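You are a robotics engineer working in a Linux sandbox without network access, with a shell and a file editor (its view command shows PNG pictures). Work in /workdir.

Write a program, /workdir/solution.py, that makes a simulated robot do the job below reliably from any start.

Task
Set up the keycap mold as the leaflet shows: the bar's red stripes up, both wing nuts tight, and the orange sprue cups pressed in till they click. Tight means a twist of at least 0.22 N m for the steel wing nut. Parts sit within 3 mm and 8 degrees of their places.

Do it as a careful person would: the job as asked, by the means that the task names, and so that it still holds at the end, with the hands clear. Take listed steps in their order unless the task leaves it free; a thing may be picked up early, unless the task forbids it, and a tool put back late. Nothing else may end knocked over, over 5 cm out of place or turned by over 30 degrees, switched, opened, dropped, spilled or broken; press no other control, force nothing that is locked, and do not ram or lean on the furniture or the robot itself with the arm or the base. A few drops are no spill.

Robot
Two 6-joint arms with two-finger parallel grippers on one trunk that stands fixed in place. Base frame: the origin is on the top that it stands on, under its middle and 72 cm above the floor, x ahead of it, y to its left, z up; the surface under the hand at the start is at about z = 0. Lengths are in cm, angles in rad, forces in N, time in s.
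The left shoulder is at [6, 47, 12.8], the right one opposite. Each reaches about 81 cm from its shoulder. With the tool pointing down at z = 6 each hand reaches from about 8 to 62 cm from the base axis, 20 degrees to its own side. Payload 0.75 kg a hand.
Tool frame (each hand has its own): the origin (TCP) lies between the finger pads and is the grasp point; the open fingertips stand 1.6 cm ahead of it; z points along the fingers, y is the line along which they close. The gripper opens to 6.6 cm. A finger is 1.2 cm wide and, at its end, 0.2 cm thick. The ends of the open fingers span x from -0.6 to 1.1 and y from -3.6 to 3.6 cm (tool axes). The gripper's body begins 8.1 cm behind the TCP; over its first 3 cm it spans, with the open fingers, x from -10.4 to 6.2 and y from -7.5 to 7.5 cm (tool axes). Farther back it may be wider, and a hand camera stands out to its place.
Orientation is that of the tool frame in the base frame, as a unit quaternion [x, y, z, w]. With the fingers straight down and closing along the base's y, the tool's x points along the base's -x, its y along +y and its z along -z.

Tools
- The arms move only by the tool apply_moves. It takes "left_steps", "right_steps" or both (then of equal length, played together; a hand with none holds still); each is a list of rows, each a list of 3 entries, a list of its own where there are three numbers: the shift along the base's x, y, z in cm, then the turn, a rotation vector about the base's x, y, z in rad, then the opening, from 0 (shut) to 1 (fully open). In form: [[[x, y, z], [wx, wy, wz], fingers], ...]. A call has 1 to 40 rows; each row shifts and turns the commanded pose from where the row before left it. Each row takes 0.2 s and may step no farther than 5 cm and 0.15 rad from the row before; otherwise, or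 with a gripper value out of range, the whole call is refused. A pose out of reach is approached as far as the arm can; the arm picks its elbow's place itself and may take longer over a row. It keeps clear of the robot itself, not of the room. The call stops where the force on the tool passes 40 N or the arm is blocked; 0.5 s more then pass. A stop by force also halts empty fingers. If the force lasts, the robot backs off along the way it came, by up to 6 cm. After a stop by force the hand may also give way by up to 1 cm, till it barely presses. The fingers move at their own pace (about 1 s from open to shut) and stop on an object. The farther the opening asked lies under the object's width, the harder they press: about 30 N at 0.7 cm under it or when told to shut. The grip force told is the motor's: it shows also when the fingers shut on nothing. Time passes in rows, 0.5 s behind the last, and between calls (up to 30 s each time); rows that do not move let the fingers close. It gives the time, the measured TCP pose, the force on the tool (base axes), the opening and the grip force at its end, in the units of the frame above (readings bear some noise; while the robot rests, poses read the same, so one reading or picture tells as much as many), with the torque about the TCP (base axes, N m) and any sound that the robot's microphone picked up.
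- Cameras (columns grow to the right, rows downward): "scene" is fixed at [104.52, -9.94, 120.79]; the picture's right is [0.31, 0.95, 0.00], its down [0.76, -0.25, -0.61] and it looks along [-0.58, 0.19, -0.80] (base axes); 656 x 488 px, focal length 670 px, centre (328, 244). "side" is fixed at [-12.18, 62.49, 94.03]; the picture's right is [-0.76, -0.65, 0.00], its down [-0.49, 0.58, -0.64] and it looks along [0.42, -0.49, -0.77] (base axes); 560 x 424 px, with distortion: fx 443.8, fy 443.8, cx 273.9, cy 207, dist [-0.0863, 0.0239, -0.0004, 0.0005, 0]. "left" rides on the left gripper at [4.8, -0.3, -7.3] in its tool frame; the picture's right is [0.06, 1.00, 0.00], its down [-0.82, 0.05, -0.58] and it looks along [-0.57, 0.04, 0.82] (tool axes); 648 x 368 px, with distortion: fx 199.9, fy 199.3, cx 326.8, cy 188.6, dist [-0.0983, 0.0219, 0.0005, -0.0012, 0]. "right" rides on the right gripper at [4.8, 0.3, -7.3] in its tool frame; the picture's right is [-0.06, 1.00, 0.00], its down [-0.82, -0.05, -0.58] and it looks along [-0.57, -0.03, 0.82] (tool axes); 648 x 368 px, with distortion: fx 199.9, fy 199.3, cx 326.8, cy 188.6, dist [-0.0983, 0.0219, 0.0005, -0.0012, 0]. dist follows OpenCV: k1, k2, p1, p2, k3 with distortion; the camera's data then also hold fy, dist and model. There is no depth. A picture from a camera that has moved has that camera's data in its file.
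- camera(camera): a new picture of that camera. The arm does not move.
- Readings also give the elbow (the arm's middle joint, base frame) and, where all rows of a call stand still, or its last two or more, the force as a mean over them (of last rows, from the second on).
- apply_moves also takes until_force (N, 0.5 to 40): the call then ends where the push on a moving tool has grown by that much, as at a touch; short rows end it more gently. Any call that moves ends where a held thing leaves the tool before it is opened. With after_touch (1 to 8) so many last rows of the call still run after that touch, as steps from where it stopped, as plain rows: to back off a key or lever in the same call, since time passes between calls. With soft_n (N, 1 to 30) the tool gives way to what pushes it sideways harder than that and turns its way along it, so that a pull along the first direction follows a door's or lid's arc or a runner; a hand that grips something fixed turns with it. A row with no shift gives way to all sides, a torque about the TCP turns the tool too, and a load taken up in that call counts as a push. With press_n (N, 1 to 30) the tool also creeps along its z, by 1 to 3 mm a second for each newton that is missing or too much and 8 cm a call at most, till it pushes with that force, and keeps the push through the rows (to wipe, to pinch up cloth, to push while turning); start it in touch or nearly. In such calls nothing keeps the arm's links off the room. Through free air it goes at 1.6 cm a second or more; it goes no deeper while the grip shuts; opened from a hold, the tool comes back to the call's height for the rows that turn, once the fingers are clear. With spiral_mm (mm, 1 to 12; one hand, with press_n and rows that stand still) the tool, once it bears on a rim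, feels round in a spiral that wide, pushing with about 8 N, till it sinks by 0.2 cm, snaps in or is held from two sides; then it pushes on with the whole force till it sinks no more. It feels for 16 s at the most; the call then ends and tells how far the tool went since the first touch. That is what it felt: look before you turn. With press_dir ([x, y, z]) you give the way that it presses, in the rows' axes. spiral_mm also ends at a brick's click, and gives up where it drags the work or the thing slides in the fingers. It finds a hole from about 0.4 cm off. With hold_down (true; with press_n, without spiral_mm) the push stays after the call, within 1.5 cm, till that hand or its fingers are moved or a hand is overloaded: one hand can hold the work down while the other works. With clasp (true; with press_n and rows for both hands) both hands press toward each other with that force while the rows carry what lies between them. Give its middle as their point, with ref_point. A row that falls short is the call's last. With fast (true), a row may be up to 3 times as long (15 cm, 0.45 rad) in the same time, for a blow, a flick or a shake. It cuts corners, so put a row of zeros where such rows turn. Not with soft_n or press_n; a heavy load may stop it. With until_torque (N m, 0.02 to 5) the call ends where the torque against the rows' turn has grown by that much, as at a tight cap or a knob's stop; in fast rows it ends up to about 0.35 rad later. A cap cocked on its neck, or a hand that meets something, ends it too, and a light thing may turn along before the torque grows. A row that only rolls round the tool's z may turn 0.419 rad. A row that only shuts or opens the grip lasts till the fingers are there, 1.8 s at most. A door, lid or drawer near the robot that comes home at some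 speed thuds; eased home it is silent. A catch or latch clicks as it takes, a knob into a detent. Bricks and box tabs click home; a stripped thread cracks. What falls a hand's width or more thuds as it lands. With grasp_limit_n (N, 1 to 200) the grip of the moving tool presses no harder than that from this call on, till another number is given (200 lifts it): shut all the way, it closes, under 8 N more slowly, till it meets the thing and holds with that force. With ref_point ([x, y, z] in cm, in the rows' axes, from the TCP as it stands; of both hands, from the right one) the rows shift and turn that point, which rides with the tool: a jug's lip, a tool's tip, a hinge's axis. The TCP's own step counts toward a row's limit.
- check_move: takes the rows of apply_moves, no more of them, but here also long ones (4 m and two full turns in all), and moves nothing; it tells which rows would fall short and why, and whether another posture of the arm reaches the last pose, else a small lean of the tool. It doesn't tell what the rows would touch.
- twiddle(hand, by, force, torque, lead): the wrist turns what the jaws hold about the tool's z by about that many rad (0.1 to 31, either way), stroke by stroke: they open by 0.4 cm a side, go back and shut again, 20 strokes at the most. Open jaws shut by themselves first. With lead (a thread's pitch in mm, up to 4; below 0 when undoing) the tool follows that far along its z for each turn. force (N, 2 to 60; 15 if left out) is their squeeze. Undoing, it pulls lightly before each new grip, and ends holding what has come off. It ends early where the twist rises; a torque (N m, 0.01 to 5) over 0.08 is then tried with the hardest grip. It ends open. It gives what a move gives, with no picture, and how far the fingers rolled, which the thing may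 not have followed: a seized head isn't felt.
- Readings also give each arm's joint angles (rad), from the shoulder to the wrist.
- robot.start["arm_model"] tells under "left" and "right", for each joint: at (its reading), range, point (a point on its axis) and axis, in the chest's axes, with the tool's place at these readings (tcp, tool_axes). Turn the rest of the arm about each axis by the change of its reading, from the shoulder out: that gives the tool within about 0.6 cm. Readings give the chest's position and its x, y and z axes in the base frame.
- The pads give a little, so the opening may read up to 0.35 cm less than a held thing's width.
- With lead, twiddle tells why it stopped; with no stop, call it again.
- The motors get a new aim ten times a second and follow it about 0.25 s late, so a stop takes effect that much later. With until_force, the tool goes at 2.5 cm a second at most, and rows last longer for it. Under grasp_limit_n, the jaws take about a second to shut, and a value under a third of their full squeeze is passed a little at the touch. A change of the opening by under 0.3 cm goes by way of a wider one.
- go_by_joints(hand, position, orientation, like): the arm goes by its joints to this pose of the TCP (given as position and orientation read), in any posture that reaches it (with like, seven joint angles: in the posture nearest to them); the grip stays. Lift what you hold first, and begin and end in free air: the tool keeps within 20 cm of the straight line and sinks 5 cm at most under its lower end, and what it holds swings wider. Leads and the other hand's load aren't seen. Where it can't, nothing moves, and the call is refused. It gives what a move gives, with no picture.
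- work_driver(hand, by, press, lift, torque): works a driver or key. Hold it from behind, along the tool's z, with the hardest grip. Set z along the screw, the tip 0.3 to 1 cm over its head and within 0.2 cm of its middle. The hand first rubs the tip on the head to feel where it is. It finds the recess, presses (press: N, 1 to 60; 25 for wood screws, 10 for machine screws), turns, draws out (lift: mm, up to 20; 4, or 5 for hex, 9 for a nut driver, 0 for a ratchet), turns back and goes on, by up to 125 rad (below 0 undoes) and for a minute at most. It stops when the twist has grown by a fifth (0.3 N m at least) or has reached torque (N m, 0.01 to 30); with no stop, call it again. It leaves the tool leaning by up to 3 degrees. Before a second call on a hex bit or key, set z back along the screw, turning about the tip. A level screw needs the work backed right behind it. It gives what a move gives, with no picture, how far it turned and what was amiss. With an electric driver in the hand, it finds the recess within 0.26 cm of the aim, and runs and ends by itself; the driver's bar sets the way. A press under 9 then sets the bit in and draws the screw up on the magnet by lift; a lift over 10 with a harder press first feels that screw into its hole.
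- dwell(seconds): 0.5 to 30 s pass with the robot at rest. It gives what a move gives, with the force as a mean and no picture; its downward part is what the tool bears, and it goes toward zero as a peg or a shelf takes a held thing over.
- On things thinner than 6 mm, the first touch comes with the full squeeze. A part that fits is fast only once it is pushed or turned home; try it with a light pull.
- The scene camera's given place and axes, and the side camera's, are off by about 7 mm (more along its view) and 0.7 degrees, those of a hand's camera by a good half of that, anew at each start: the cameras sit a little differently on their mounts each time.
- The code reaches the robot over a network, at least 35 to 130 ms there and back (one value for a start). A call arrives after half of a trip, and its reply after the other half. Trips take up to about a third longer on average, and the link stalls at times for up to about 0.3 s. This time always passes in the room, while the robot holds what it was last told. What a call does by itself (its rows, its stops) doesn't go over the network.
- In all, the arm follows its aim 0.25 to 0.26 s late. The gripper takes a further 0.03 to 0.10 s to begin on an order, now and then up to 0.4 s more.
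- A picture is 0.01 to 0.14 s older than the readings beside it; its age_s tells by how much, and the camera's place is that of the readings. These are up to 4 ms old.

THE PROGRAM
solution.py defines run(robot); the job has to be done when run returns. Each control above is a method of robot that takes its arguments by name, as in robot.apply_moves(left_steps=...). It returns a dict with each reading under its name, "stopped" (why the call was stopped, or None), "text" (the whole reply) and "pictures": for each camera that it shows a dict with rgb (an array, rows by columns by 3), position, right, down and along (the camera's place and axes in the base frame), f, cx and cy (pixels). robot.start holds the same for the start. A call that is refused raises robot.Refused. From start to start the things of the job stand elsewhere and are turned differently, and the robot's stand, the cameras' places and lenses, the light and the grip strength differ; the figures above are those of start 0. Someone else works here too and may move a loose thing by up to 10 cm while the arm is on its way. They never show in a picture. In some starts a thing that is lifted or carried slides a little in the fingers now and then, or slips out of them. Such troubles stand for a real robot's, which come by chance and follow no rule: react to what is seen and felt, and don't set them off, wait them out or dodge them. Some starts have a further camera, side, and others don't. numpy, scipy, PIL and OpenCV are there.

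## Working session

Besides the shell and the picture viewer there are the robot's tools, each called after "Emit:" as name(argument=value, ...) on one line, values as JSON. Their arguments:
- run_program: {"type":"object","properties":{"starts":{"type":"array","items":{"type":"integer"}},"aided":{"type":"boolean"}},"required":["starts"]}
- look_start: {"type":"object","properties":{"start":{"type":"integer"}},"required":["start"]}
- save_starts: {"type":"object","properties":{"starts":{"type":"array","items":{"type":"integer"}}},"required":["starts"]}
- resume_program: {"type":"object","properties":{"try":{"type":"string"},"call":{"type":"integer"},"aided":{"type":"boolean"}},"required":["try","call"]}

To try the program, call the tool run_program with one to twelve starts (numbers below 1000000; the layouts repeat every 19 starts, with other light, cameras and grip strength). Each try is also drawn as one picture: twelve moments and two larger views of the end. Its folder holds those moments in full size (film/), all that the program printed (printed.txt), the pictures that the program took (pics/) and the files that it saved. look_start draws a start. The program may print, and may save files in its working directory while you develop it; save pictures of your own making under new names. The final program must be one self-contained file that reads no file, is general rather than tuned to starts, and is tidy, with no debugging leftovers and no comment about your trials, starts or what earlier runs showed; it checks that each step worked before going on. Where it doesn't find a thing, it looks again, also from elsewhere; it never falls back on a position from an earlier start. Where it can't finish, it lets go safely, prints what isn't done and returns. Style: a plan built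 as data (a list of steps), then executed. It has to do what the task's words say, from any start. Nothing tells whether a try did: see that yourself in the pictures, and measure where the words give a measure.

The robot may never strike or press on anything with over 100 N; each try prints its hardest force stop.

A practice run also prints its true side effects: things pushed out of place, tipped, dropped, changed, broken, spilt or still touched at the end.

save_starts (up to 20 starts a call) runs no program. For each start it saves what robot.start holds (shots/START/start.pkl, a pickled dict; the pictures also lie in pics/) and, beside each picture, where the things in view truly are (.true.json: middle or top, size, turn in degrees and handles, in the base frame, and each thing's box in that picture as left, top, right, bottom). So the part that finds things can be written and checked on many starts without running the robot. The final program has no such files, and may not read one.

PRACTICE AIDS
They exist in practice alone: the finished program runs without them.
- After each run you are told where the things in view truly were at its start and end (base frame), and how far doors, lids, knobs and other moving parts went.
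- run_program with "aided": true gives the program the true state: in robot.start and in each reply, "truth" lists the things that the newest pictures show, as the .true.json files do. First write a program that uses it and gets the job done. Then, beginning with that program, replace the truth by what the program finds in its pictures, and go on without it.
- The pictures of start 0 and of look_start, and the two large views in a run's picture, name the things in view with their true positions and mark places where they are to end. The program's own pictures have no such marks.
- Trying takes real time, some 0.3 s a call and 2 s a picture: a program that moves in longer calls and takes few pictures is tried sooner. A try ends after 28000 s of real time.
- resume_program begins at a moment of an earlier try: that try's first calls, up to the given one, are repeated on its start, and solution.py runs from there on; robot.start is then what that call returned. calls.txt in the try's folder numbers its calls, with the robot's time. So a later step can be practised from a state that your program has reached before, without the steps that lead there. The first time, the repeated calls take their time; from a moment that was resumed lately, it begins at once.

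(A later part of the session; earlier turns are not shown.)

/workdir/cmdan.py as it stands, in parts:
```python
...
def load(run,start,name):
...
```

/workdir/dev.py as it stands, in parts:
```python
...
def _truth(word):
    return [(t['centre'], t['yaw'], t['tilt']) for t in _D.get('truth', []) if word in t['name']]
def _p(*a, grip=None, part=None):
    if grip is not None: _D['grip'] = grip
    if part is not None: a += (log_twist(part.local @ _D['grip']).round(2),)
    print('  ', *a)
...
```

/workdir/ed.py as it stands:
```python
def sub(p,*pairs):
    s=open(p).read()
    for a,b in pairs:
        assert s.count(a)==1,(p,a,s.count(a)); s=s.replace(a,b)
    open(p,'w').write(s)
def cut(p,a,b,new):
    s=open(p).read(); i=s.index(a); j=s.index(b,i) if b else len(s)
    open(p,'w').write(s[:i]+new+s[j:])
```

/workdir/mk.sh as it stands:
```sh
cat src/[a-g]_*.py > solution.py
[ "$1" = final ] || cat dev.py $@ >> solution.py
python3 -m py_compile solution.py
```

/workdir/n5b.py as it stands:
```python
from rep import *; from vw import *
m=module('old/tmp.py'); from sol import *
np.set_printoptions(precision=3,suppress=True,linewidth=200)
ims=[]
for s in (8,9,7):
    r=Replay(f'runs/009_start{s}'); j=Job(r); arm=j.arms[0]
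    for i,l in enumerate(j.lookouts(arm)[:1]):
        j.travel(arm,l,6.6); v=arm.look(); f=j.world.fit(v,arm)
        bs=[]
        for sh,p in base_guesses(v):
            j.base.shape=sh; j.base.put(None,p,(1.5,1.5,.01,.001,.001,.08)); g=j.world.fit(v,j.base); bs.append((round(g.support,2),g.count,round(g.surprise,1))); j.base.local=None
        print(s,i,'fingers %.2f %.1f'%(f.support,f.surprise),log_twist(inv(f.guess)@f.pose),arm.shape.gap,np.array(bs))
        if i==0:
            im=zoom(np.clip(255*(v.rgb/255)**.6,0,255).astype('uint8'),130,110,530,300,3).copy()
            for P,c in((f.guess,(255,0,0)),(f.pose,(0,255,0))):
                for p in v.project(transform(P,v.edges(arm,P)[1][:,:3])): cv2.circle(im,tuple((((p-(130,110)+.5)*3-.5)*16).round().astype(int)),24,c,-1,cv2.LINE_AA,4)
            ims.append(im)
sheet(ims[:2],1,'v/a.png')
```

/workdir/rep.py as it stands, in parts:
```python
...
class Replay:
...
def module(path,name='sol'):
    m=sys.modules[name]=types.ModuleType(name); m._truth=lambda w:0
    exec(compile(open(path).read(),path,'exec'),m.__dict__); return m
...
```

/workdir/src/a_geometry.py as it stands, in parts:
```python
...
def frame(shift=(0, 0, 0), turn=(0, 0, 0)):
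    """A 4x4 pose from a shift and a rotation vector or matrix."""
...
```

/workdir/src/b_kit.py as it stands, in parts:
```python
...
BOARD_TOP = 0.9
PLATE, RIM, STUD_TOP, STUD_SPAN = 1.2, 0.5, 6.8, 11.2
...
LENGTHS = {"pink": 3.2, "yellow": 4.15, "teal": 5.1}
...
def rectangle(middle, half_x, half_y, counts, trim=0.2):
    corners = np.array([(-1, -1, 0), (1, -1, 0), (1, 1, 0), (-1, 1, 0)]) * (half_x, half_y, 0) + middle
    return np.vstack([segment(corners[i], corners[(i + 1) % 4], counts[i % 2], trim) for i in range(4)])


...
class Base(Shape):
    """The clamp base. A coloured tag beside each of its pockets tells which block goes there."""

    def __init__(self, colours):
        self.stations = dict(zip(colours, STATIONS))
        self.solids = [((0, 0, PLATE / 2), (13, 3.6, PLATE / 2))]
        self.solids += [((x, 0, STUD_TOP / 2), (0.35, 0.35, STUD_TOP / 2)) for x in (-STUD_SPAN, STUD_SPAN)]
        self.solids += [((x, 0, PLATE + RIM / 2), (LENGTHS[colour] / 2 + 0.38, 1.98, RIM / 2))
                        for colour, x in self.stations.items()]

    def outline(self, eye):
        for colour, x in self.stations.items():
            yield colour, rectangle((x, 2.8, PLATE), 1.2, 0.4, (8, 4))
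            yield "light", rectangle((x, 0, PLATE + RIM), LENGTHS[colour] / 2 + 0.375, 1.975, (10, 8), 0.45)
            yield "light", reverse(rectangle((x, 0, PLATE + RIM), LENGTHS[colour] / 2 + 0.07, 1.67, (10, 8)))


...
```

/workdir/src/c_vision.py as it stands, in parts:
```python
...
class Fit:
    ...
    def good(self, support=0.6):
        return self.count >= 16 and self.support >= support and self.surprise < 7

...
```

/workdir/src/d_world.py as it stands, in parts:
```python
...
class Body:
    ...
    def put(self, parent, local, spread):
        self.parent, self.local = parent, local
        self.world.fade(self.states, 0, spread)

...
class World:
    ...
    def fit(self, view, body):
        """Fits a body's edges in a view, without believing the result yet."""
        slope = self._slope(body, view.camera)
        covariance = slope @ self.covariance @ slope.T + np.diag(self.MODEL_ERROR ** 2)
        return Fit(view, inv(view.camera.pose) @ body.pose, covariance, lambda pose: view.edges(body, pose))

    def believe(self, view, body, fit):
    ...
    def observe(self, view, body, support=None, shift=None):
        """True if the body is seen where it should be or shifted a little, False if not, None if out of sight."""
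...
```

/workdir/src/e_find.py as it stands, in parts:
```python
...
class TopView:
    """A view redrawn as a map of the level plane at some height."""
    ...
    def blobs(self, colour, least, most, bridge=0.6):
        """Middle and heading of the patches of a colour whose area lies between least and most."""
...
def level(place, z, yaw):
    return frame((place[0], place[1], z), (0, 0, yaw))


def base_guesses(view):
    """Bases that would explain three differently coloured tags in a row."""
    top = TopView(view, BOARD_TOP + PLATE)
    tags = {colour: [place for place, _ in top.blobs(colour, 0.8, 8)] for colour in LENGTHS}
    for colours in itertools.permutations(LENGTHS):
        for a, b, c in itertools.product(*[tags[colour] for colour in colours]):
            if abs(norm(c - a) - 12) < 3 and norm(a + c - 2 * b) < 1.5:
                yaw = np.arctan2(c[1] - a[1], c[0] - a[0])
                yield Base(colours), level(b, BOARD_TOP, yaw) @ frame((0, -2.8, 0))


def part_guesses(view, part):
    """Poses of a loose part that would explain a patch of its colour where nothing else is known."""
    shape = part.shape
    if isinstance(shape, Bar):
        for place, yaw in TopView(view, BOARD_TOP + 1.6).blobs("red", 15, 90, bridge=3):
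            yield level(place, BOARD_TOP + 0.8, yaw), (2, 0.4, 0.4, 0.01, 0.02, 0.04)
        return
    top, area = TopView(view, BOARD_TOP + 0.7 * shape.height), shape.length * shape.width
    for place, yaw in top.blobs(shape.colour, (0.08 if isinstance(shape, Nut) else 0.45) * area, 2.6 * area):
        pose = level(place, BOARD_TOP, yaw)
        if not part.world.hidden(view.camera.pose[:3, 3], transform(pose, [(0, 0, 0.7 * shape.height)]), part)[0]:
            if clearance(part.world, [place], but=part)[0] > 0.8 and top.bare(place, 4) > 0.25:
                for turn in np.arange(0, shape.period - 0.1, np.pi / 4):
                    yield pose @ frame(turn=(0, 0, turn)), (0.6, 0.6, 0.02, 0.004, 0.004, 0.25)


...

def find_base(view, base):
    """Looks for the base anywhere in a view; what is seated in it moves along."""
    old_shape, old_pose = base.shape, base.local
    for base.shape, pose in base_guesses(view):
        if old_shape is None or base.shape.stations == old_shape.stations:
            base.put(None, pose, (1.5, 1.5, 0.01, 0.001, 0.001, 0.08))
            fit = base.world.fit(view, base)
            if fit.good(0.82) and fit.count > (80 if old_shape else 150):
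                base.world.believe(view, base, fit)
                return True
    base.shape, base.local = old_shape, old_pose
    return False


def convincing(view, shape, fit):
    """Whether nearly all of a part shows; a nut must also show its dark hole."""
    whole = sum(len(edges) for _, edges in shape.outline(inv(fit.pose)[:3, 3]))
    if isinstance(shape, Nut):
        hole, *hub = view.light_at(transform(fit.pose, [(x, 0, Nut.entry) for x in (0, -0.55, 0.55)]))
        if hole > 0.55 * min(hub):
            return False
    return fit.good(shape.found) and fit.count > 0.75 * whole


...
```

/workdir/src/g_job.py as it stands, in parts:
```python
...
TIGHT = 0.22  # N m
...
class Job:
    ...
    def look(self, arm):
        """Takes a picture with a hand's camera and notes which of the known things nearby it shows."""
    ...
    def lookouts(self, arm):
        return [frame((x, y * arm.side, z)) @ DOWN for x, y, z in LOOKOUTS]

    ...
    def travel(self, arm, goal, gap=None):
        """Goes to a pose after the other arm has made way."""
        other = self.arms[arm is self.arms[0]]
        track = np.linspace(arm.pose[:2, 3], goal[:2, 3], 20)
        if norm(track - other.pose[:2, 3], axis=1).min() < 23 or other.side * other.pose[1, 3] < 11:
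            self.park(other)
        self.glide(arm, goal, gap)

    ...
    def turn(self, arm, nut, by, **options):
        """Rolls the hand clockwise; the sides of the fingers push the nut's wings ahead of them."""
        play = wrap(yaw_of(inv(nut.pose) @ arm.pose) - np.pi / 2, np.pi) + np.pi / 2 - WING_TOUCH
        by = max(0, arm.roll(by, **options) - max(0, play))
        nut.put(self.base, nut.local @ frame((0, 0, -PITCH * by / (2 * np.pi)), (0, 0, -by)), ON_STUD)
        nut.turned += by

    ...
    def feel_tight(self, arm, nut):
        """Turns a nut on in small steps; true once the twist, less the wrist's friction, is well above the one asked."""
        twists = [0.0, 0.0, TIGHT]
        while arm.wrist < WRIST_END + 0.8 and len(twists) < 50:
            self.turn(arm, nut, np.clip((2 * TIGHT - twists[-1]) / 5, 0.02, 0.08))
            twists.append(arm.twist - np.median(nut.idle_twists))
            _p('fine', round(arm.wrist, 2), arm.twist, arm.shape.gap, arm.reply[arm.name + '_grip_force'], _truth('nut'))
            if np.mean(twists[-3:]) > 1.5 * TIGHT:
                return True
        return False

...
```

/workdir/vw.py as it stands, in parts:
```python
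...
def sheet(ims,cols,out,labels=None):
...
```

```bash
cd /workdir && cat > tz.py <<'E'
import pickle,sys,numpy as np
for run in sys.argv[1:]:
    L=pickle.load(open('runs/'+run+'/dev.pkl','rb'))[0]; print(run)
    for sg,h in((1,'left'),(-1,'right')):
        last=None;tot=0;o=[];lz=None
        for i,(n,k,r) in enumerate(L):
            t=[t for t in r.get('truth',[]) if 'nut' in t['name'] and abs(t['centre'][1]-1.5-sg*11.2)<1 and t['centre'][2]<7.7 and abs(t['centre'][0]-27.2)<1]
            b=[t for t in r.get('truth',[]) if 'bar' in t['name']]
            if not t: continue
            t=t[0]
            if last is not None: tot+=((last-t['yaw'])+90)%360-90
            last=t['yaw']; z=(t['centre'][2],b and b[0]['centre'][2],b and b[0]['tilt'])
            if z!=lz and b: o.append('%.2f:%s|%s|%s|%d'%(tot/360,*z,100*r[h+'_moment'][2])); lz=z
        print('  ',h,' '.join(o),'end %.3f'%(tot/360))
E
python3 tz.py 008_start0 008_start4 009_start6 011_start3 012_start3; python3 - <<'E'
import pickle
L=pickle.load(open('/workdir/runs/012_start3/dev.pkl','rb'))[0]
for t in L[168][2]['truth']:
    if 'nut' in t['name'] or 'bar' in t['name']: print(t)
print(L[166][2]['text'][:900])
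E
```

```text
008_start0
{'name': 'mold clamp bar', 'centre': [27.2, 1.5, 5.7], 'size': [25.2, 3.0, 0.8], 'yaw': -90.0, 'tilt': 0, 'foot_top_z': [5.3, 6.1]}
{'name': 'steel wing nut', 'centre': [27.2, -9.7, 7.0], 'size': [3.6, 1.6, 1.9], 'yaw': 177.0, 'tilt': 0, 'foot_top_z': [6.1, 8.0]}
{'name': 'steel wing nut', 'centre': [27.2, 12.7, 7.1], 'size': [3.6, 1.6, 1.9], 'yaw': -135.0, 'tilt': 0, 'foot_top_z': [6.1, 8.0]}
t: 514.8
left_position: [27.25, 12.77, 8.62]
left_orientation: [0.023, 1.0, -0.015, -0.012]
left_contact_force: [-0.2, -0.3, 0.2]
left_moment: [-0.04, -0.05, 0.26]
left_grip_width: 2.35
left_grip_force: 9.3
left_joint angles: [0.997, 0.229, 0.0, 1.758, 0.04, 1.143, 0.935]
left_elbow: [12.79, 36.39, 40.69]
right_position: [24.31, -34.92, 15.95]
right_orientation: [0.001, 1.0, 0.004, 0.011]
right_contact_force: [-0.4, 0.6, -0.6]
right_moment: [0.0, 0.01, -0.01]
right_grip_width: 5.06
right_grip_force: 0.1
right_joint angles: [0.588, -0.456, 0.0, 2.243, -0.005, 1.332, 0.59]
right_elbow: [-0.5, -51.32, 42.39]
left joints allow a turn about the tool's z of: [3.84, -2.094]
chest position: [0.02, 0.0, 12.8]
chest axes: [[1.0, 0.0, 0.0], [0.0, 1.0, 0.0], [0.0, 0.0, 1.0]]
stopped in row 7 (left hand): the torque grew by the amount asked; the commanded pose is now the measured oneTraceback (most recent call last):
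  File "/workdir/tz.py", line 13, in <module>
    if z!=lz and b: o.append('%.2f:%s|%s|%s|%d'%(tot/360,*z,100*r[h+'_moment'][2])); lz=z
                                                                ~^^^^^^^^^^^^^
KeyError: 'left_moment'
```

```bash
cd /workdir && sed -i "s/100\*r\[h+'_moment'\]\[2\]/100*r.get(h+'_moment',[0,0,0])[2]/" tz.py; python3 tz.py 008_start0 008_start4 009_start6 011_start3 012_start3
```

```text
008_start0
   left 0.00:7.6|5.7|0|-2 0.99:7.5|5.7|0|6 1.00:7.6|5.7|0|6 1.49:7.5|5.7|0|8 2.49:7.4|5.7|0|8 3.48:7.3|5.7|0|4 4.48:7.2|5.7|0|7 5.00:7.1|5.7|0|5 6.01:7.0|5.7|0|5 6.36:7.0|5.8|1|8 6.74:7.0|5.9|1|11 6.90:7.0|5.9|2|6 7.03:6.9|5.9|2|11 7.16:6.9|6.0|2|5 7.42:6.9|6.0|3|7 7.52:6.9|6.1|3|4 7.92:6.9|6.2|4|6 8.02:6.8|6.2|4|7 8.32:6.8|6.3|4|13 8.46:6.8|6.3|5|6 8.71:6.8|6.4|5|9 8.71:6.8|6.3|5|-2 8.71:6.8|6.4|5|-3 8.71:6.8|6.3|5|0 8.71:6.8|6.4|5|1 8.71:6.8|6.3|5|1 8.71:6.8|6.4|5|-2 8.71:6.8|6.4|6|-2 8.71:6.8|6.5|6|1 8.71:6.8|6.6|6|-1 8.71:6.8|6.5|6|-5 8.71:6.8|6.4|5|0 8.71:6.8|6.6|6|0 8.71:6.8|6.9|8|2 8.71:6.8|7.0|9|2 8.71:6.8|7.1|9|-1 8.71:6.8|6.9|8|0 8.71:6.8|6.8|8|0 8.71:6.8|6.7|8|-1 8.71:6.8|6.4|5|4 end 8.714
   right 0.00:7.6|5.7|0|1 0.04:7.6|5.8|1|0 0.04:7.6|5.9|1|2 0.04:7.6|5.9|2|2 end -0.278
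008_start4
   left 0.00:7.6|5.7|0|0 1.00:7.5|5.7|0|6 1.99:7.4|5.7|0|-4 2.00:7.5|5.7|0|5 2.49:7.4|5.7|0|6 3.49:7.3|5.7|0|6 4.49:7.2|5.7|0|6 5.48:7.1|5.7|0|2 6.00:7.0|5.7|0|5 6.35:7.0|5.8|0|9 6.39:7.0|5.8|1|7 6.51:7.0|5.7|0|8 6.54:7.0|5.7|1|7 6.61:7.0|5.8|1|4 6.74:7.0|5.9|1|6 6.86:7.0|5.9|2|9 7.01:6.9|5.9|2|16 end 7.086
   right 0.00:7.6|5.7|0|0 0.08:7.6|5.8|0|0 0.08:7.6|5.8|1|-4 0.08:7.6|5.7|0|-1 0.08:7.6|5.7|1|-3 0.08:7.6|5.8|1|-2 0.08:7.6|5.9|1|0 0.08:7.6|5.9|2|-1 end 0.083
009_start6
   left 0.00:7.6|5.7|0|-3 0.00:7.6|5.8|1|0 1.32:7.5|5.8|1|9 2.32:7.4|5.8|1|3 3.32:7.3|5.8|1|5 4.32:7.2|5.8|1|8 4.81:7.2|5.7|0|15 5.31:7.1|5.7|0|22 end 5.978
   right 0.00:7.6|5.7|0|4 0.86:7.5|5.7|0|5 1.86:7.4|5.7|0|10 2.86:7.3|5.7|0|9 3.86:7.2|5.7|0|2 4.86:7.1|5.7|0|5 5.86:7.0|5.7|0|6 6.01:7.0|5.8|1|-6 6.01:7.0|5.7|0|0 end 6.008
011_start3
   left 0.00:7.6|5.7|0|-3 1.45:7.5|5.7|0|6 2.46:7.4|5.7|0|3 3.46:7.3|5.7|0|5 4.46:7.2|5.7|0|8 end 4.836
   right 0.00:7.6|5.7|0|3 1.00:7.5|5.7|0|5 2.01:7.4|5.7|0|4 3.01:7.3|5.7|0|4 4.00:7.2|5.7|0|4 4.83:7.1|5.7|0|0 5.94:7.0|5.7|0|-5 end 5.983
012_start3
   left 0.00:7.6|5.7|0|-1 1.47:7.5|5.7|0|5 2.46:7.4|5.7|0|1 3.49:7.3|5.7|0|2 4.46:7.2|5.7|0|4 5.44:7.1|5.7|0|18 end 6.000
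   right 0.00:7.6|5.7|0|6 0.99:7.5|5.7|0|6 2.00:7.4|5.7|0|7 3.01:7.3|5.7|0|6 4.02:7.2|5.7|0|6 4.91:7.1|5.7|0|1 5.97:7.0|5.7|0|28 end 6.008
```

```bash
cd /workdir && cat src/[a-g]_*.py > old/s012.py; ls runs/012_start3/job*; cat > n9.py <<'E'
from rep import *; from vw import *
m=module('old/s012.py'); from sol import *
np.set_printoptions(precision=2,suppress=True,linewidth=200)
run='runs/012_start3'; f=sorted(glob.glob(run+'/job*'))[-1]; n=int(f[-7:-4])
r=Replay(run)
for i in range(n):
    nm,k,_=r.log[r.n]; getattr(r,nm)(**k)
u=pickle.Unpickler(open(f,'rb')); u.persistent_load=lambda k:r; j=u.load()
j.base.local=frame((3,4,0),(0,0,.1))@j.base.local
arm=j.arms[0]; ims=[]
for l in j.lookouts(arm)[:5]:
    j.travel(arm,l,6.6); v=arm.look(); j.world.observe(v,arm,.75)
    t=TopView(v,2.1); old=j.base.shape,j.base.local
    print({c:[p for p,_ in t.blobs(c,.1,8) if abs(p[0]-25)<5 and abs(p[1])<12] for c in LENGTHS})
    for j.base.shape,p in base_guesses(v):
        j.base.put(None,p,(1.5,1.5,.01,.001,.001,.08)); g=j.world.fit(v,j.base); print('  ',j.base.shape.stations==old[0].stations,round(g.support,2),g.count,round(g.surprise,1))
    j.base.shape,j.base.local=old
    ims.append(np.clip(v.rgb,0,255).astype('uint8')[:260])
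sheet(ims,2,'v/a.png')
E
python3 n9.py
```

```text
runs/012_start3/job_064.pkl
runs/012_start3/job_146.pkl
runs/012_start3/job_172.pkl
{'pink': [array([23.64,  2.37]), array([25.99,  2.57])], 'yellow': [], 'teal': [array([24.81, -7.31]), array([27.27, -8.24])]}
{'pink': [], 'yellow': [], 'teal': []}
{'pink': [], 'yellow': [], 'teal': []}
{'pink': [], 'yellow': [], 'teal': []}
{'pink': [], 'yellow': [], 'teal': []}
```

View /workdir/v/a.png

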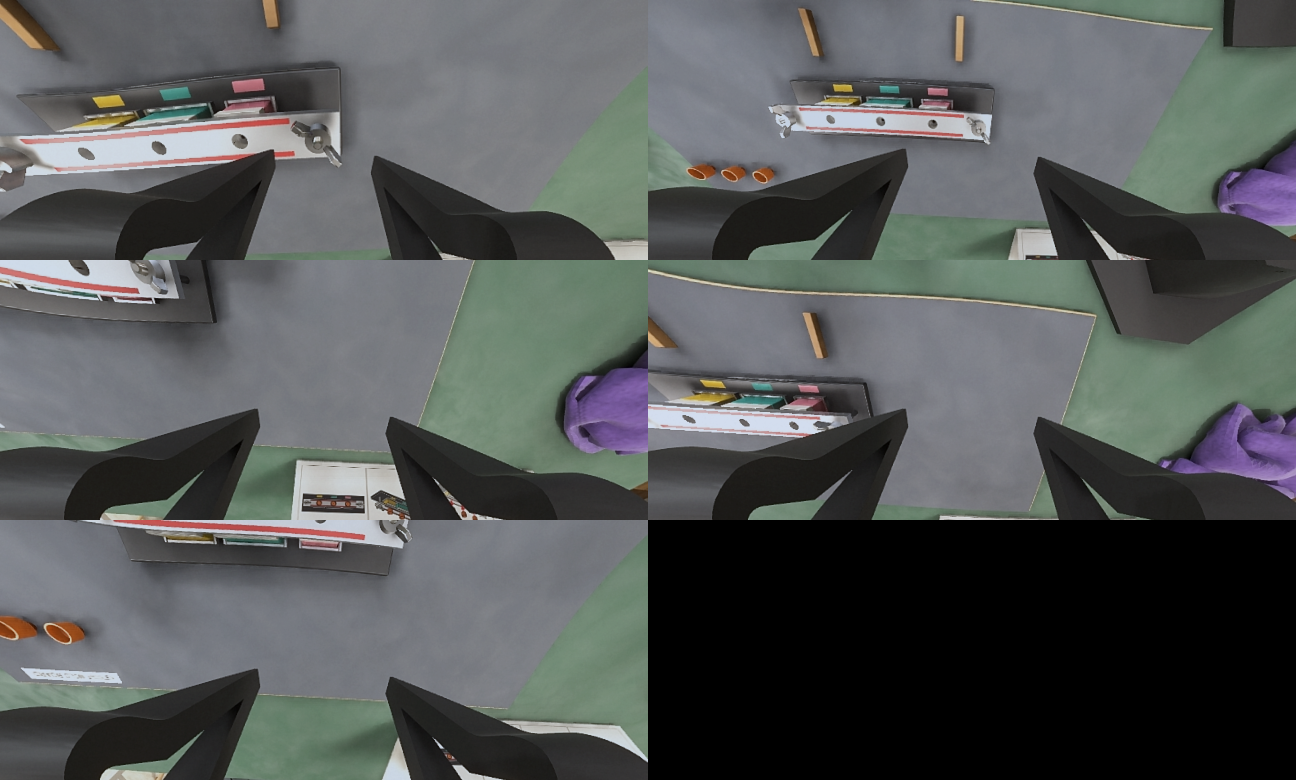

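```bash
cd /workdir && ls runs/012_start3/pics | head -4; sed -i 's/^r=Replay(run)$/r=Replay(run); next(r.files)/' n9.py; python3 n9.py
```

```text
233_left.json
233_left.png
235_left.json
235_left.png
{'pink': [array([ 26.78, -10.07]), array([ 29.45, -10.9 ])], 'yellow': [array([24.86, -4.72])], 'teal': [array([24.03,  1.48]), array([25.48,  1.31])]}
   False 0.47 90 0.7
   False 0.41 148 0.5
{'pink': [array([27.91,  2.64])], 'yellow': [], 'teal': []}
{'pink': [], 'yellow': [], 'teal': [array([24.28,  1.49]), array([25.91,  0.3 ])]}
{'pink': [], 'yellow': [array([28.3, -3.3])], 'teal': []}
{'pink': [array([28.02,  2.31]), array([28.09,  9.16])], 'yellow': [], 'teal': []}
```

```bash
cd /workdir && python3 - <<'E'
from ed import *
cut('src/e_find.py','def base_guesses','def part_guesses','''def base_guesses(view):
    """Bases that would explain two differently coloured tags."""
    top = TopView(view, BOARD_TOP + PLATE)
    tags = [(colour, place) for colour in LENGTHS for place, _ in top.blobs(colour, 0.8, 8, bridge=0)]
    for shape in map(Base, itertools.permutations(LENGTHS)):
        for (first, a), (second, b) in itertools.permutations(tags, 2):
            span = shape.stations[second] - shape.stations[first]
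            if abs(norm(b - a) - span) < 0.2 * span:
                pose = level(a, BOARD_TOP, np.arctan2(b[1] - a[1], b[0] - a[0]))
                yield shape, pose @ frame((-shape.stations[first], -Base.TAGS, 0))


''')
sub('src/e_find.py',('(80 if old_shape else 150)','(80 if old_shape else 240)'))
sub('src/b_kit.py',('''goes there."""

    def __init__(self, colours):''','''goes there."""
    TAGS = 2.8

    def __init__(self, colours):'''),('rectangle((x, 2.8, PLATE)','rectangle((x, self.TAGS, PLATE)'))
cut('src/g_job.py','        twists = [0.0, 0.0, TIGHT]','        return False\n\n    def screw','''        twists = [0.0, 0.0]
        for _ in range(30):
            self.turn(arm, nut, 0.025)
            twists.append(arm.twist - np.median(nut.idle_twists))
            _p('fine', round(arm.wrist, 2), arm.twist, arm.shape.gap, arm.reply[arm.name + '_grip_force'], _truth('nut'))
            if np.mean(twists[-3:]) > 1.5 * TIGHT or twists[-1] > 2.3 * TIGHT:
                return True
''')
E
cat src/[a-g]_*.py > old/s012.py; python3 n9.py;  cat src/[a-g]_*.py > old/tmp.py; python3 n5b.py; sh mk.sh; cat src/[a-g]_*.py > old/s013.py
```

```text
{'pink': [array([ 26.78, -10.07]), array([ 29.45, -10.9 ])], 'yellow': [array([24.86, -4.72])], 'teal': [array([24.03,  1.48]), array([25.48,  1.31])]}
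   False 0.29 115 3.4
   False 0.45 108 0.9
   False 0.41 113 0.8
   False 0.37 153 1.3
   False 0.66 137 0.3
   False 0.79 122 2.9
   False 0.46 107 0.7
   False 0.39 115 2.7
   False 0.65 111 0.1
   False 0.39 102 1.6
   False 0.72 102 0.1
   False 0.26 112 2.9
   False 0.2 94 1.7
   False 0.04 99 0.9
   False 0.46 112 2.8
   False 0.03 97 0.8
   False 0.69 104 0.2
   False 0.5 134 2.9
   False 0.26 231 3.9
   False 0.03 98 0.9
   False 0.24 288 4.0
   False 0.2 288 4.0
   False 0.27 263 5.0
   False 0.24 240 3.0
   False 0.21 178 2.5
   False 0.32 109 0.5
   True 1.0 124 0.2
   True 0.89 161 1.5
   True 1.0 116 0.3
   True 0.79 183 3.0
   True 0.95 154 1.6
   True 0.86 180 1.1
   True 0.78 132 2.9
   True 0.86 180 1.1
   True 1.0 108 0.1
   True 0.85 116 2.9
   True 0.87 172 3.0
   True 0.85 183 1.0
   False 0.14 136 3.5
   False 0.23 139 1.5
   False 0.61 119 0.2
   False 0.28 154 1.6
   False 0.76 125 2.9
   False 0.5 114 0.4
   False 0.34 168 2.9
   False 0.45 121 0.6
   False 0.5 103 0.1
   False 0.31 288 3.8
   False 0.49 102 0.1
   False 0.32 231 2.8
   False 0.29 266 4.4
   False 0.29 248 2.7
{'pink': [array([27.91,  2.64])], 'yellow': [], 'teal': []}
{'pink': [], 'yellow': [], 'teal': [array([24.28,  1.49]), array([25.91,  0.3 ])]}
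   False 0.75 110 0.2
   False 0.79 112 4.4
   False 0.38 101 2.4
   False 0.61 161 1.4
   False 0.23 56 2.8
   False 0.48 56 2.9
   False 0.19 90 5.4
   False 0.25 59 2.9
   False 0.33 215 3.6
   False 0.49 105 2.8
   False 0.2 69 3.8
   False 0.34 131 2.3
   False 0.0 8 0.0
   False 0.24 37 2.5
   True 0.37 108 1.9
   True 0.86 144 0.3
   True 0.32 107 1.8
   True 0.63 225 3.4
   True 0.83 119 2.9
   True 0.72 192 1.5
   True 0.0 1 0.0
   True 0.33 119 2.0
   False 0.26 70 1.6
   False 0.21 156 2.8
   False 0.29 209 3.6
   False 0.47 118 2.5
   False 0.23 73 2.7
   False 0.33 142 2.4
{'pink': [], 'yellow': [array([28.3, -3.3])], 'teal': []}
{'pink': [array([28.02,  2.31]), array([28.09,  9.16])], 'yellow': [], 'teal': []}
   False 0.16 92 1.1
   False 0.29 95 1.5
   False 0.56 185 2.0
   False 0.34 220 3.5
   False 0.37 242 3.7
   False 0.25 178 4.8
   False 0.36 162 2.6
   False 0.35 210 4.9
   False 0.3 146 2.2
   False 0.18 103 2.3
   False 0.09 152 1.8
   False 0.29 213 4.0
   False 0.3 145 2.7
   False 0.25 264 3.3
   False 0.36 166 4.6
   False 0.29 140 3.4
   False 0.35 130 2.2
   False 0.25 118 1.9
   False 0.13 233 3.0
   False 0.15 204 2.2
   False 0.29 86 4.9
   False 0.09 35 2.8
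   True 0.19 113 1.5
   True 0.13 90 3.9
   True 0.91 159 1.0
   True 0.8 189 1.2
   True 0.94 118 1.8
   True 0.76 198 2.1
   True 0.94 124 0.3
   True 0.8 127 3.3
   True 0.83 175 3.6
   True 0.76 198 1.2
   False 0.21 57 1.3
   False 0.61 131 0.2
   False 0.33 111 0.2
   False 0.14 90 2.5
   False 0.12 233 5.2
   False 0.76 117 3.4
   False 0.52 192 1.2
   False 0.14 74 1.9
   False 0.11 156 4.1
   False 0.22 100 1.6
   False 0.34 123 2.7
   False 0.4 83 3.3
8 0 fingers 1.00 1.5 [ 0.199 -0.333  0.143  0.     0.     0.003] 6.59 [[  0.68 288.     2.7 ]
 [  0.75 288.     3.1 ]
 [  0.75 288.     3.1 ]
 [  0.75 288.     3.2 ]
 [  0.51 288.     3.1 ]
 [  1.   288.     2.9 ]
 [  1.   288.     2.9 ]
 [  1.   288.     2.8 ]
 [  0.68 288.     2.6 ]
 [  0.56 288.     3.4 ]]
9 0 fingers 1.00 1.3 [ 0.275 -0.     0.075  0.001  0.005 -0.   ] 6.6 [[  0.68 288.     1.4 ]
 [  0.75 288.     3.  ]
 [  0.75 288.     3.  ]
 [  0.75 288.     3.  ]
 [  0.5  288.     2.9 ]
 [  1.   288.     1.  ]
 [  1.   288.     1.  ]
 [  1.   288.     0.9 ]
 [  0.67 288.     0.9 ]
 [  0.51 288.     2.9 ]]
7 0 fingers 0.97 1.7 [-0.273 -0.026 -0.424 -0.001 -0.003  0.003] 6.59 [[  0.68 288.     1.5 ]
 [  0.75 288.     3.9 ]
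 [  0.75 288.     3.9 ]
 [  0.75 288.     3.9 ]
 [  0.5  288.     3.4 ]
 [  1.   288.     1.9 ]
 [  1.   288.     1.9 ]
 [  1.   288.     1.9 ]
 [  0.67 288.     1.6 ]
 [  0.52 288.     3.9 ]]
```

```bash
cd /workdir && python3 - <<'E'
from ed import *
cut('src/e_find.py','def find_base','def convincing','''def find_base(view, base):
    """Looks for the base anywhere in a view; what is seated in it moves along."""
    old_shape, old_pose, fits, spread = base.shape, base.local, [], (1.0, 1.0, 0.01, 0.001, 0.001, 0.08)
    for shape, pose in base_guesses(view):
        if old_shape is None or shape.stations == old_shape.stations:
            base.shape = shape
            base.put(None, pose, spread)
            fit = base.world.fit(view, base)
            if fit.good(0.88) and fit.count > (100 if old_shape else 240):
                fits.append((fit, shape, pose))
    base.shape, base.local = old_shape, old_pose
    if fits:
        fit, base.shape, base.local = max(fits, key=lambda entry: entry[0].support - 0.01 * entry[0].surprise)
        base.world.believe(view, base, fit)
    return bool(fits)


''')
E
sh mk.sh; cat src/[a-g]_*.py > old/s013.py
```

```text
(no output)
```

Emit:
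run_program(starts=[8,9,11,12,13,14,15,16,17,18], aided=true)

```text
start 8: the program ran to its end; ended at 783 s after 476 calls; force stops 0; side effects: none; picture: runs/013_start8/film.png
truly, at the start (base frame, cm): pink mold block middle [22.2, 20.5, 2.0], turned -86.0 degrees; small mold core middle [29.7, -25.5, 1.7], turned -93.0 degrees; teal mold block middle [26.2, 29.0, 2.0], turned -89.0 degrees; large mold core middle [21.7, -18.5, 1.7], turned -89.0 degrees; yellow mold block middle [30.2, 22.5, 2.0], turned -87.0 degrees; medium mold core middle [29.2, -17.5, 1.7], turned -91.0 degrees; mold clamp bar middle [18.7, 1.5, 2.3], turned -90.0 degrees; steel wing nut middle [38.2, 24.5, 1.9], turned -90.0 degrees; steel wing nut middle [38.2, 31.5, 1.9], turned -90.0 degrees; sprue cup middle [38.2, -22.5, 2.0], turned -90.0 degrees; sprue cup middle [38.2, -27.8, 2.0], turned -90.0 degrees; sprue cup middle [38.2, -33.1, 2.0], turned -90.0 degrees; mold clamp base middle [27.2, 1.5, 4.3], turned -90.0 degrees; keycap mold board middle [30.7, 1.5, 1.0], turned -90.0 degrees; yellow tray middle [27.2, -50.5, 1.5], turned -90.0 degrees
truly, at the end (base frame, cm): pink mold block middle [27.3, 7.5, 3.2], turned -90.0 degrees; small mold core middle [27.3, 7.5, 4.5], turned -90.0 degrees; teal mold block middle [27.2, 1.5, 3.2], turned -90.0 degrees; large mold core middle [27.2, 1.5, 4.5], turned -90.0 degrees; yellow mold block middle [27.2, -4.5, 3.2], turned -90.0 degrees; medium mold core middle [27.2, -4.5, 4.5], turned -90.0 degrees; mold clamp bar middle [27.3, 1.4, 5.7], turned -90.0 degrees; steel wing nut middle [27.2, -9.7, 7.0], turned -171.0 degrees; steel wing nut middle [27.2, 12.7, 7.1], turned -136.0 degrees; sprue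 cup middle [27.3, 7.4, 6.5], turned -64.0 degrees; sprue cup middle [27.3, 1.4, 6.5], turned -66.0 degrees; sprue cup middle [27.2, -4.6, 6.5], turned -109.0 degrees; yellow tray middle [27.2, -50.5, 1.5], turned -90.0 degrees; keycap mold leaflet middle [58.6, 45.9, 13.3], turned -89.0 degrees; mold clamp base middle [27.2, 1.5, 4.3], turned -90.0 degrees; keycap mold board middle [30.7, 1.5, 1.0], turned -90.0 degrees
                                                                                                                                                                                                                                                                                                                                                                                                                                                                                                                                                                                                                                                                                                                                                                                                                                                                                                                                                                                                                                                                                                                                                                                                                                                                                                                                                                                                                                                                                                                                                                                                                                                                                                                                                                                                                                                                                                                                                                                                                                                       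                                                                                                                                                                                                                                                                                                                                                                                                                                                                                                                                   real 2237

start 9: the program did not end by itself; ended at 82 s after 52 calls; force stops 0; side effects: km block small is still touched; picture: runs/013_start9/film.png
truly, at the start (base frame, cm): pink mold block middle [22.2, 20.5, 2.0], turned -86.0 degrees; small mold core middle [29.7, -25.5, 1.7], turned -93.0 degrees; teal mold block middle [26.2, 29.0, 2.0], turned -89.0 degrees; large mold core middle [21.7, -18.5, 1.7], turned -89.0 degrees; yellow mold block middle [30.2, 22.5, 2.0], turned -87.0 degrees; medium mold core middle [29.2, -17.5, 1.7], turned -91.0 degrees; mold clamp bar middle [18.7, 1.5, 2.3], turned -90.0 degrees; steel wing nut middle [38.2, 24.5, 1.9], turned -90.0 degrees; steel wing nut middle [38.2, 31.5, 1.9], turned -90.0 degrees; sprue cup middle [38.2, -22.5, 2.0], turned -90.0 degrees; sprue cup middle [38.2, -27.8, 2.0], turned -90.0 degrees; sprue cup middle [38.2, -33.1, 2.0], turned -90.0 degrees; mold clamp base middle [27.2, 1.5, 4.3], turned -90.0 degrees; keycap mold board middle [30.7, 1.5, 1.0], turned -90.0 degrees; yellow tray middle [27.2, -50.5, 1.5], turned -90.0 degrees; keycap mold leaflet middle [58.2, 43.5, 13.3], turned -90.0 degrees
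truly, at the end (base frame, cm): pink mold block middle [27.2, 7.6, 4.2], turned -90.0 degrees; small mold core middle [29.7, -25.5, 1.7], turned -93.0 degrees; teal mold block middle [27.2, 1.5, 3.2], turned -90.0 degrees; large mold core middle [21.7, -18.5, 1.7], turned -89.0 degrees; yellow mold block middle [27.2, -4.5, 3.2], turned -90.0 degrees; medium mold core middle [29.2, -17.5, 1.7], turned -91.0 degrees; mold clamp bar middle [18.7, 1.5, 2.3], turned -90.0 degrees; steel wing nut middle [38.2, 24.5, 1.9], turned -90.0 degrees; steel wing nut middle [38.2, 31.5, 1.9], turned -90.0 degrees; sprue cup middle [38.2, -22.5, 2.0], turned -90.0 degrees; sprue cup middle [38.2, -27.8, 2.0], turned -90.0 degrees; sprue cup middle [38.2, -33.1, 2.0], turned -90.0 degrees; mold clamp base middle [27.2, 1.5, 4.3], turned -90.0 degrees; keycap mold board middle [30.7, 1.5, 1.0], turned -90.0 degrees; yellow tray middle [27.2, -50.5, 1.5], turned -90.0 degrees; orange sock middle [47.6, -62.6, 0.4], its own corners (two of the hem, then the upper outer ends) [[40.8, -75.5, 0.5], [53.8, -64.8, 0.5], [50.3, -47.6, 0.6], [44.8, -49.1, 0.7]], the middle of its top edge [46.5, -65.2, 0.1], 100% lying open
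== STEP find the parts and set up the mold call 0
   [6 t7] look l clba:100
   [8 t11] look r clba:100 clba:100
   [10 t16] look l clba:88 yebl:100 tebl:100
   [12 t20] look r clba:90 copibl:100 coyebl:100
== STEP put in the teal block call 12
   pick teal block left 0.0
   [14 t24] look l clba:94 clba:99 pibl:100 yebl:100 tebl:95 winu2:71
   [16 t26] look l clba:91 clba:99 pibl:100 yebl:100 tebl:95 winu2:72
   miss [ 0.02 -0.05 -0.02] [-0.1 -0.1 -0.2]
   [19 t31] look l clba:88 clba:100 tebl:97
   held [-0.07 -0.    0.02  0.    0.01  0.01]
   [21 t33] look l clba:89 clba:100 tebl:97
   miss [-0.06  0.02 -0.01] [-0.   0.1  0.1]
   [23 t34] look l clba:93 clba:100 tebl:100 coyebl:100
   down [ 0.017  0.021 -0.085 -0.007  0.008 -0.   ] [-1.3, 3.2, 2.9]
   [26 t39] look l clba:94 clba:100 tebl:100
   left [ 0.015  0.039 -0.142  0.006  0.019  0.002] -0.14
== STEP put in the yellow block call 26
   pick yellow block left 8.0
   [28 t44] look l clba:92 pibl:100 yebl:96 winu1:71
   [30 t47] look l clba:94 clba:85 pibl:100 yebl:100 winu1:71
   miss [ 0.01 -0.02 -0.04] [0.1 0.1 0.2]
   [34 t56] look l clba:95 clba:100 yebl:83 tebl:100 coyebl:100 cotebl:76
   held [-0.06 -0.01  0.1  -0.    0.01 -0.  ]
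   [36 t58] look l clba:100 clba:100 yebl:100 tebl:100 coyebl:100 cotebl:95
   miss [-0.02 -0.11  0.26] [-0.1 -0.3 -0.1]
   [38 t60] look l clba:100 clba:100 yebl:100 tebl:100 coyebl:100 cotebl:95
   miss [-0.   -0.07  0.1 ] [ 0.2 -0.5  0.2]
   [40 t62] look l clba:97 clba:100 yebl:93 tebl:100 coyebl:100 cotebl:91
   down [ 0.058  0.027  0.05  -0.011  0.003 -0.003] [0.3, 1.6, 1.2]
   [43 t66] look l clba:100 clba:100 yebl:95 tebl:100 coyebl:100 cotebl:80
   left [-0.025  0.004 -0.04  -0.008  0.009 -0.001] -0.04
== STEP put in the pink block call 43
   pick pink block left 0.0
   [45 t71] look l clba:91 clba:100 pibl:81 winu1:72
   [47 t74] look l clba:83 clba:100 pibl:100 tebl:100 winu1:68
   miss [ 0.    0.12 -0.16] [ 0.2  0.1 -0.3]
   [50 t79] look l clba:95 clba:100 pibl:94 yebl:92 tebl:100
   held [-0.01  0.01  0.18  0.    0.03  0.01]

start 11: the program ran to its end; ended at 343 s after 208 calls; force stops 0; side effects: none; picture: runs/013_start11/film.png
truly, at the start (base frame, cm): pink mold block middle [22.2, 20.5, 2.0], turned -86.0 degrees; small mold core middle [29.7, -25.5, 1.7], turned -93.0 degrees; teal mold block middle [26.2, 29.0, 2.0], turned -89.0 degrees; large mold core middle [21.7, -18.5, 1.7], turned -89.0 degrees; yellow mold block middle [30.2, 22.5, 2.0], turned -87.0 degrees; medium mold core middle [29.2, -17.5, 1.7], turned -91.0 degrees; mold clamp bar middle [18.7, 1.5, 2.3], turned -90.0 degrees; steel wing nut middle [38.2, 24.5, 1.9], turned -90.0 degrees; steel wing nut middle [38.2, 31.5, 1.9], turned -90.0 degrees; sprue cup middle [38.2, -22.5, 2.0], turned -90.0 degrees; sprue cup middle [38.2, -27.8, 2.0], turned -90.0 degrees; sprue cup middle [38.2, -33.1, 2.0], turned -90.0 degrees; mold clamp base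 middle [27.2, 1.5, 4.3], turned -90.0 degrees; keycap mold board middle [30.7, 1.5, 1.0], turned -90.0 degrees; keycap mold leaflet middle [58.2, 43.5, 13.3], turned -90.0 degrees; yellow tray middle [27.2, -50.5, 1.5], turned -90.0 degrees
truly, at the end (base frame, cm): pink mold block middle [27.2, 7.5, 3.2], turned -90.0 degrees; small mold core middle [27.1, 7.5, 4.5], turned -90.0 degrees; teal mold block middle [27.2, 1.5, 3.2], turned -90.0 degrees; large mold core middle [27.2, 1.4, 4.5], turned -90.0 degrees; yellow mold block middle [27.2, -4.5, 3.2], turned -90.0 degrees; medium mold core middle [27.2, -4.5, 4.5], turned -90.0 degrees; mold clamp bar middle [18.6, 1.6, 2.3], turned -91.0 degrees; steel wing nut middle [38.2, 24.5, 1.9], turned -90.0 degrees; steel wing nut middle [38.2, 31.5, 1.9], turned -90.0 degrees; sprue cup middle [38.2, -22.5, 2.0], turned -90.0 degrees; sprue cup middle [38.2, -27.8, 2.0], turned -90.0 degrees; sprue cup middle [38.2, -33.1, 2.0], turned -90.0 degrees; yellow tray middle [27.2, -50.5, 1.5], turned -90.0 degrees; keycap mold leaflet middle [58.2, 43.5, 13.3], turned -90.0 degrees; mold clamp base middle [27.2, 1.5, 4.3], turned -90.0 degrees; keycap mold board middle [30.7, 1.5, 1.0], turned -90.0 degrees
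                                                                                                                                                                                                                                                                                                                                                                                                                                                                                                                                                                                                                                                                                                                                                                                                                                                                                                                                                                                                                                                                                                                                                                                                                                                                                                                                                                                                                                                                                                                                                                                                                                                                                                                                                                                                                                                                                                                                                                                                                                                                                                                                                                                                                                                                                                                                                                                                                                                                                                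                                                                                          real 1303

start 12: the program did not end by itself; ended at 39 s after 23 calls; force stops 0; side effects: km block large is still touched; picture: runs/013_start12/film.png
truly, at the start (base frame, cm): pink mold block middle [22.2, 20.5, 2.0], turned -86.0 degrees; small mold core middle [29.7, -25.5, 1.7], turned -93.0 degrees; teal mold block middle [26.2, 29.0, 2.0], turned -89.0 degrees; large mold core middle [21.7, -18.5, 1.7], turned -89.0 degrees; yellow mold block middle [30.2, 22.5, 2.0], turned -87.0 degrees; medium mold core middle [29.2, -17.5, 1.7], turned -91.0 degrees; mold clamp bar middle [18.7, 1.5, 2.3], turned -90.0 degrees; steel wing nut middle [38.2, 24.5, 1.9], turned -90.0 degrees; steel wing nut middle [38.2, 31.5, 1.9], turned -90.0 degrees; sprue cup middle [38.2, -22.5, 2.0], turned -90.0 degrees; sprue cup middle [38.2, -27.8, 2.0], turned -90.0 degrees; sprue cup middle [38.2, -33.1, 2.0], turned -90.0 degrees; mold clamp base middle [27.2, 1.5, 4.3], turned -90.0 degrees; keycap mold board middle [30.7, 1.5, 1.0], turned -90.0 degrees; yellow tray middle [27.2, -50.5, 1.5], turned -90.0 degrees; keycap mold leaflet middle [58.2, 43.5, 13.3], turned -90.0 degrees
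truly, at the end (base frame, cm): pink mold block middle [22.2, 20.5, 2.0], turned -86.0 degrees; small mold core middle [29.7, -25.5, 1.7], turned -93.0 degrees; teal mold block middle [27.2, 1.5, 4.1], turned -91.0 degrees; large mold core middle [21.7, -18.5, 1.7], turned -89.0 degrees; yellow mold block middle [30.2, 22.5, 2.0], turned -87.0 degrees; medium mold core middle [29.2, -17.5, 1.7], turned -91.0 degrees; mold clamp bar middle [18.7, 1.5, 2.3], turned -90.0 degrees; steel wing nut middle [38.2, 24.5, 1.9], turned -90.0 degrees; steel wing nut middle [38.2, 31.5, 1.9], turned -90.0 degrees; sprue cup middle [38.2, -22.5, 2.0], turned -90.0 degrees; sprue cup middle [38.2, -27.8, 2.0], turned -90.0 degrees; sprue cup middle [38.2, -33.1, 2.0], turned -90.0 degrees; mold clamp base middle [27.2, 1.5, 4.3], turned -90.0 degrees; keycap mold board middle [30.7, 1.5, 1.0], turned -90.0 degrees; yellow tray middle [27.2, -50.5, 1.5], turned -90.0 degrees; orange sock middle [47.6, -62.6, 0.4], its own corners (two of the hem, then the upper outer ends) [[40.8, -75.5, 0.5], [53.8, -64.8, 0.5], [50.3, -47.6, 0.6], [44.8, -49.1, 0.7]], the middle of its top edge [46.5, -65.2, 0.1], 100% lying open
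== STEP find the parts and set up the mold call 0
   [7 t9] look l clba:100
   [9 t15] look r clba:100 clba:100
   [11 t19] look l clba:97 yebl:100 tebl:100
   [13 t23] look r clba:92 copibl:100 coyebl:100
== STEP put in the teal block call 13
   pick teal block left 0.0
   [15 t27] look l clba:96 clba:100 pibl:100 yebl:100 tebl:95 winu2:80
   [17 t30] look l clba:94 clba:100 pibl:96 yebl:100 tebl:100 winu2:77
   miss [0.03 0.09 0.11] [-0.2 -0.1 -0.2]
   [20 t35] look l clba:88 clba:100 tebl:91
   held [ 0.09  0.   -0.11 -0.    0.02 -0.  ]
   [22 t37] look l clba:83 clba:100 tebl:93 coyebl:100
   miss [0.18 0.05 0.  ] [-0.1 -0.1  0.6]

start 13: the program ran to its end; ended at 360 s after 202 calls; force stops 0; side effects: none; picture: runs/013_start13/film.png
truly, at the start (base frame, cm): pink mold block middle [22.2, 20.5, 2.0], turned -86.0 degrees; small mold core middle [29.7, -25.5, 1.7], turned -93.0 degrees; teal mold block middle [26.2, 29.0, 2.0], turned -89.0 degrees; large mold core middle [21.7, -18.5, 1.7], turned -89.0 degrees; yellow mold block middle [30.2, 22.5, 2.0], turned -87.0 degrees; medium mold core middle [29.2, -17.5, 1.7], turned -91.0 degrees; mold clamp bar middle [18.7, 1.5, 2.3], turned -90.0 degrees; steel wing nut middle [38.2, 24.5, 1.9], turned -90.0 degrees; steel wing nut middle [38.2, 31.5, 1.9], turned -90.0 degrees; sprue cup middle [38.2, -22.5, 2.0], turned -90.0 degrees; sprue cup middle [38.2, -27.8, 2.0], turned -90.0 degrees; sprue cup middle [38.2, -33.1, 2.0], turned -90.0 degrees; mold clamp base middle [27.2, 1.5, 4.3], turned -90.0 degrees; keycap mold board middle [30.7, 1.5, 1.0], turned -90.0 degrees; yellow tray middle [27.2, -50.5, 1.5], turned -90.0 degrees
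truly, at the end (base frame, cm): pink mold block middle [27.3, 7.5, 3.2], turned -90.0 degrees; small mold core middle [27.2, 7.5, 4.5], turned -90.0 degrees; teal mold block middle [27.2, 1.5, 3.2], turned -90.0 degrees; large mold core middle [27.2, 1.5, 4.5], turned -90.0 degrees; yellow mold block middle [27.2, -4.5, 3.2], turned -90.0 degrees; medium mold core middle [27.1, -4.5, 4.5], turned -90.0 degrees; mold clamp bar middle [18.7, 1.5, 2.3], turned -90.0 degrees; steel wing nut middle [38.2, 24.5, 1.9], turned -90.0 degrees; steel wing nut middle [38.2, 31.5, 1.9], turned -90.0 degrees; sprue cup middle [38.2, -22.5, 2.0], turned -90.0 degrees; sprue cup middle [38.2, -27.8, 2.0], turned -90.0 degrees; sprue cup middle [38.2, -33.1, 2.0], turned -90.0 degrees; yellow tray middle [27.2, -50.5, 1.5], turned -90.0 degrees; keycap mold leaflet middle [58.2, 43.5, 13.3], turned -90.0 degrees; mold clamp base middle [27.2, 1.5, 4.3], turned -90.0 degrees; keycap mold board middle [30.7, 1.5, 1.0], turned -90.0 degrees
                                                                                                                                                                                                                                                                                                                                                                                                                                                                                                                                                                                                                                                                                                                                                                                                                                                                                                                                                                                                                                                                                                                                                                                                                                                                                                                                                                                                               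                                                                                                                                                                                                                                                                                                                                                                                                                                                                                                                                                                                                                                                                                                                                                                                                                                                                                                                                                                                                                                                                                                                                                                           real 1302

start 14: the program ran to its end; ended at 815 s after 519 calls; force stops 0; side effects: none; picture: runs/013_start14/film.png
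truly, at the start (base frame, cm): pink mold block middle [22.2, 20.5, 2.0], turned -86.0 degrees; small mold core middle [29.7, -25.5, 1.7], turned -93.0 degrees; teal mold block middle [26.2, 29.0, 2.0], turned -89.0 degrees; large mold core middle [21.7, -18.5, 1.7], turned -89.0 degrees; yellow mold block middle [30.2, 22.5, 2.0], turned -87.0 degrees; medium mold core middle [29.2, -17.5, 1.7], turned -91.0 degrees; mold clamp bar middle [18.7, 1.5, 2.3], turned -90.0 degrees; steel wing nut middle [38.2, 24.5, 1.9], turned -90.0 degrees; steel wing nut middle [38.2, 31.5, 1.9], turned -90.0 degrees; sprue cup middle [38.2, -22.5, 2.0], turned -90.0 degrees; sprue cup middle [38.2, -27.8, 2.0], turned -90.0 degrees; sprue cup middle [38.2, -33.1, 2.0], turned -90.0 degrees; mold clamp base middle [27.2, 1.5, 4.3], turned -90.0 degrees; keycap mold board middle [30.7, 1.5, 1.0], turned -90.0 degrees; yellow tray middle [27.2, -50.5, 1.5], turned -90.0 degrees
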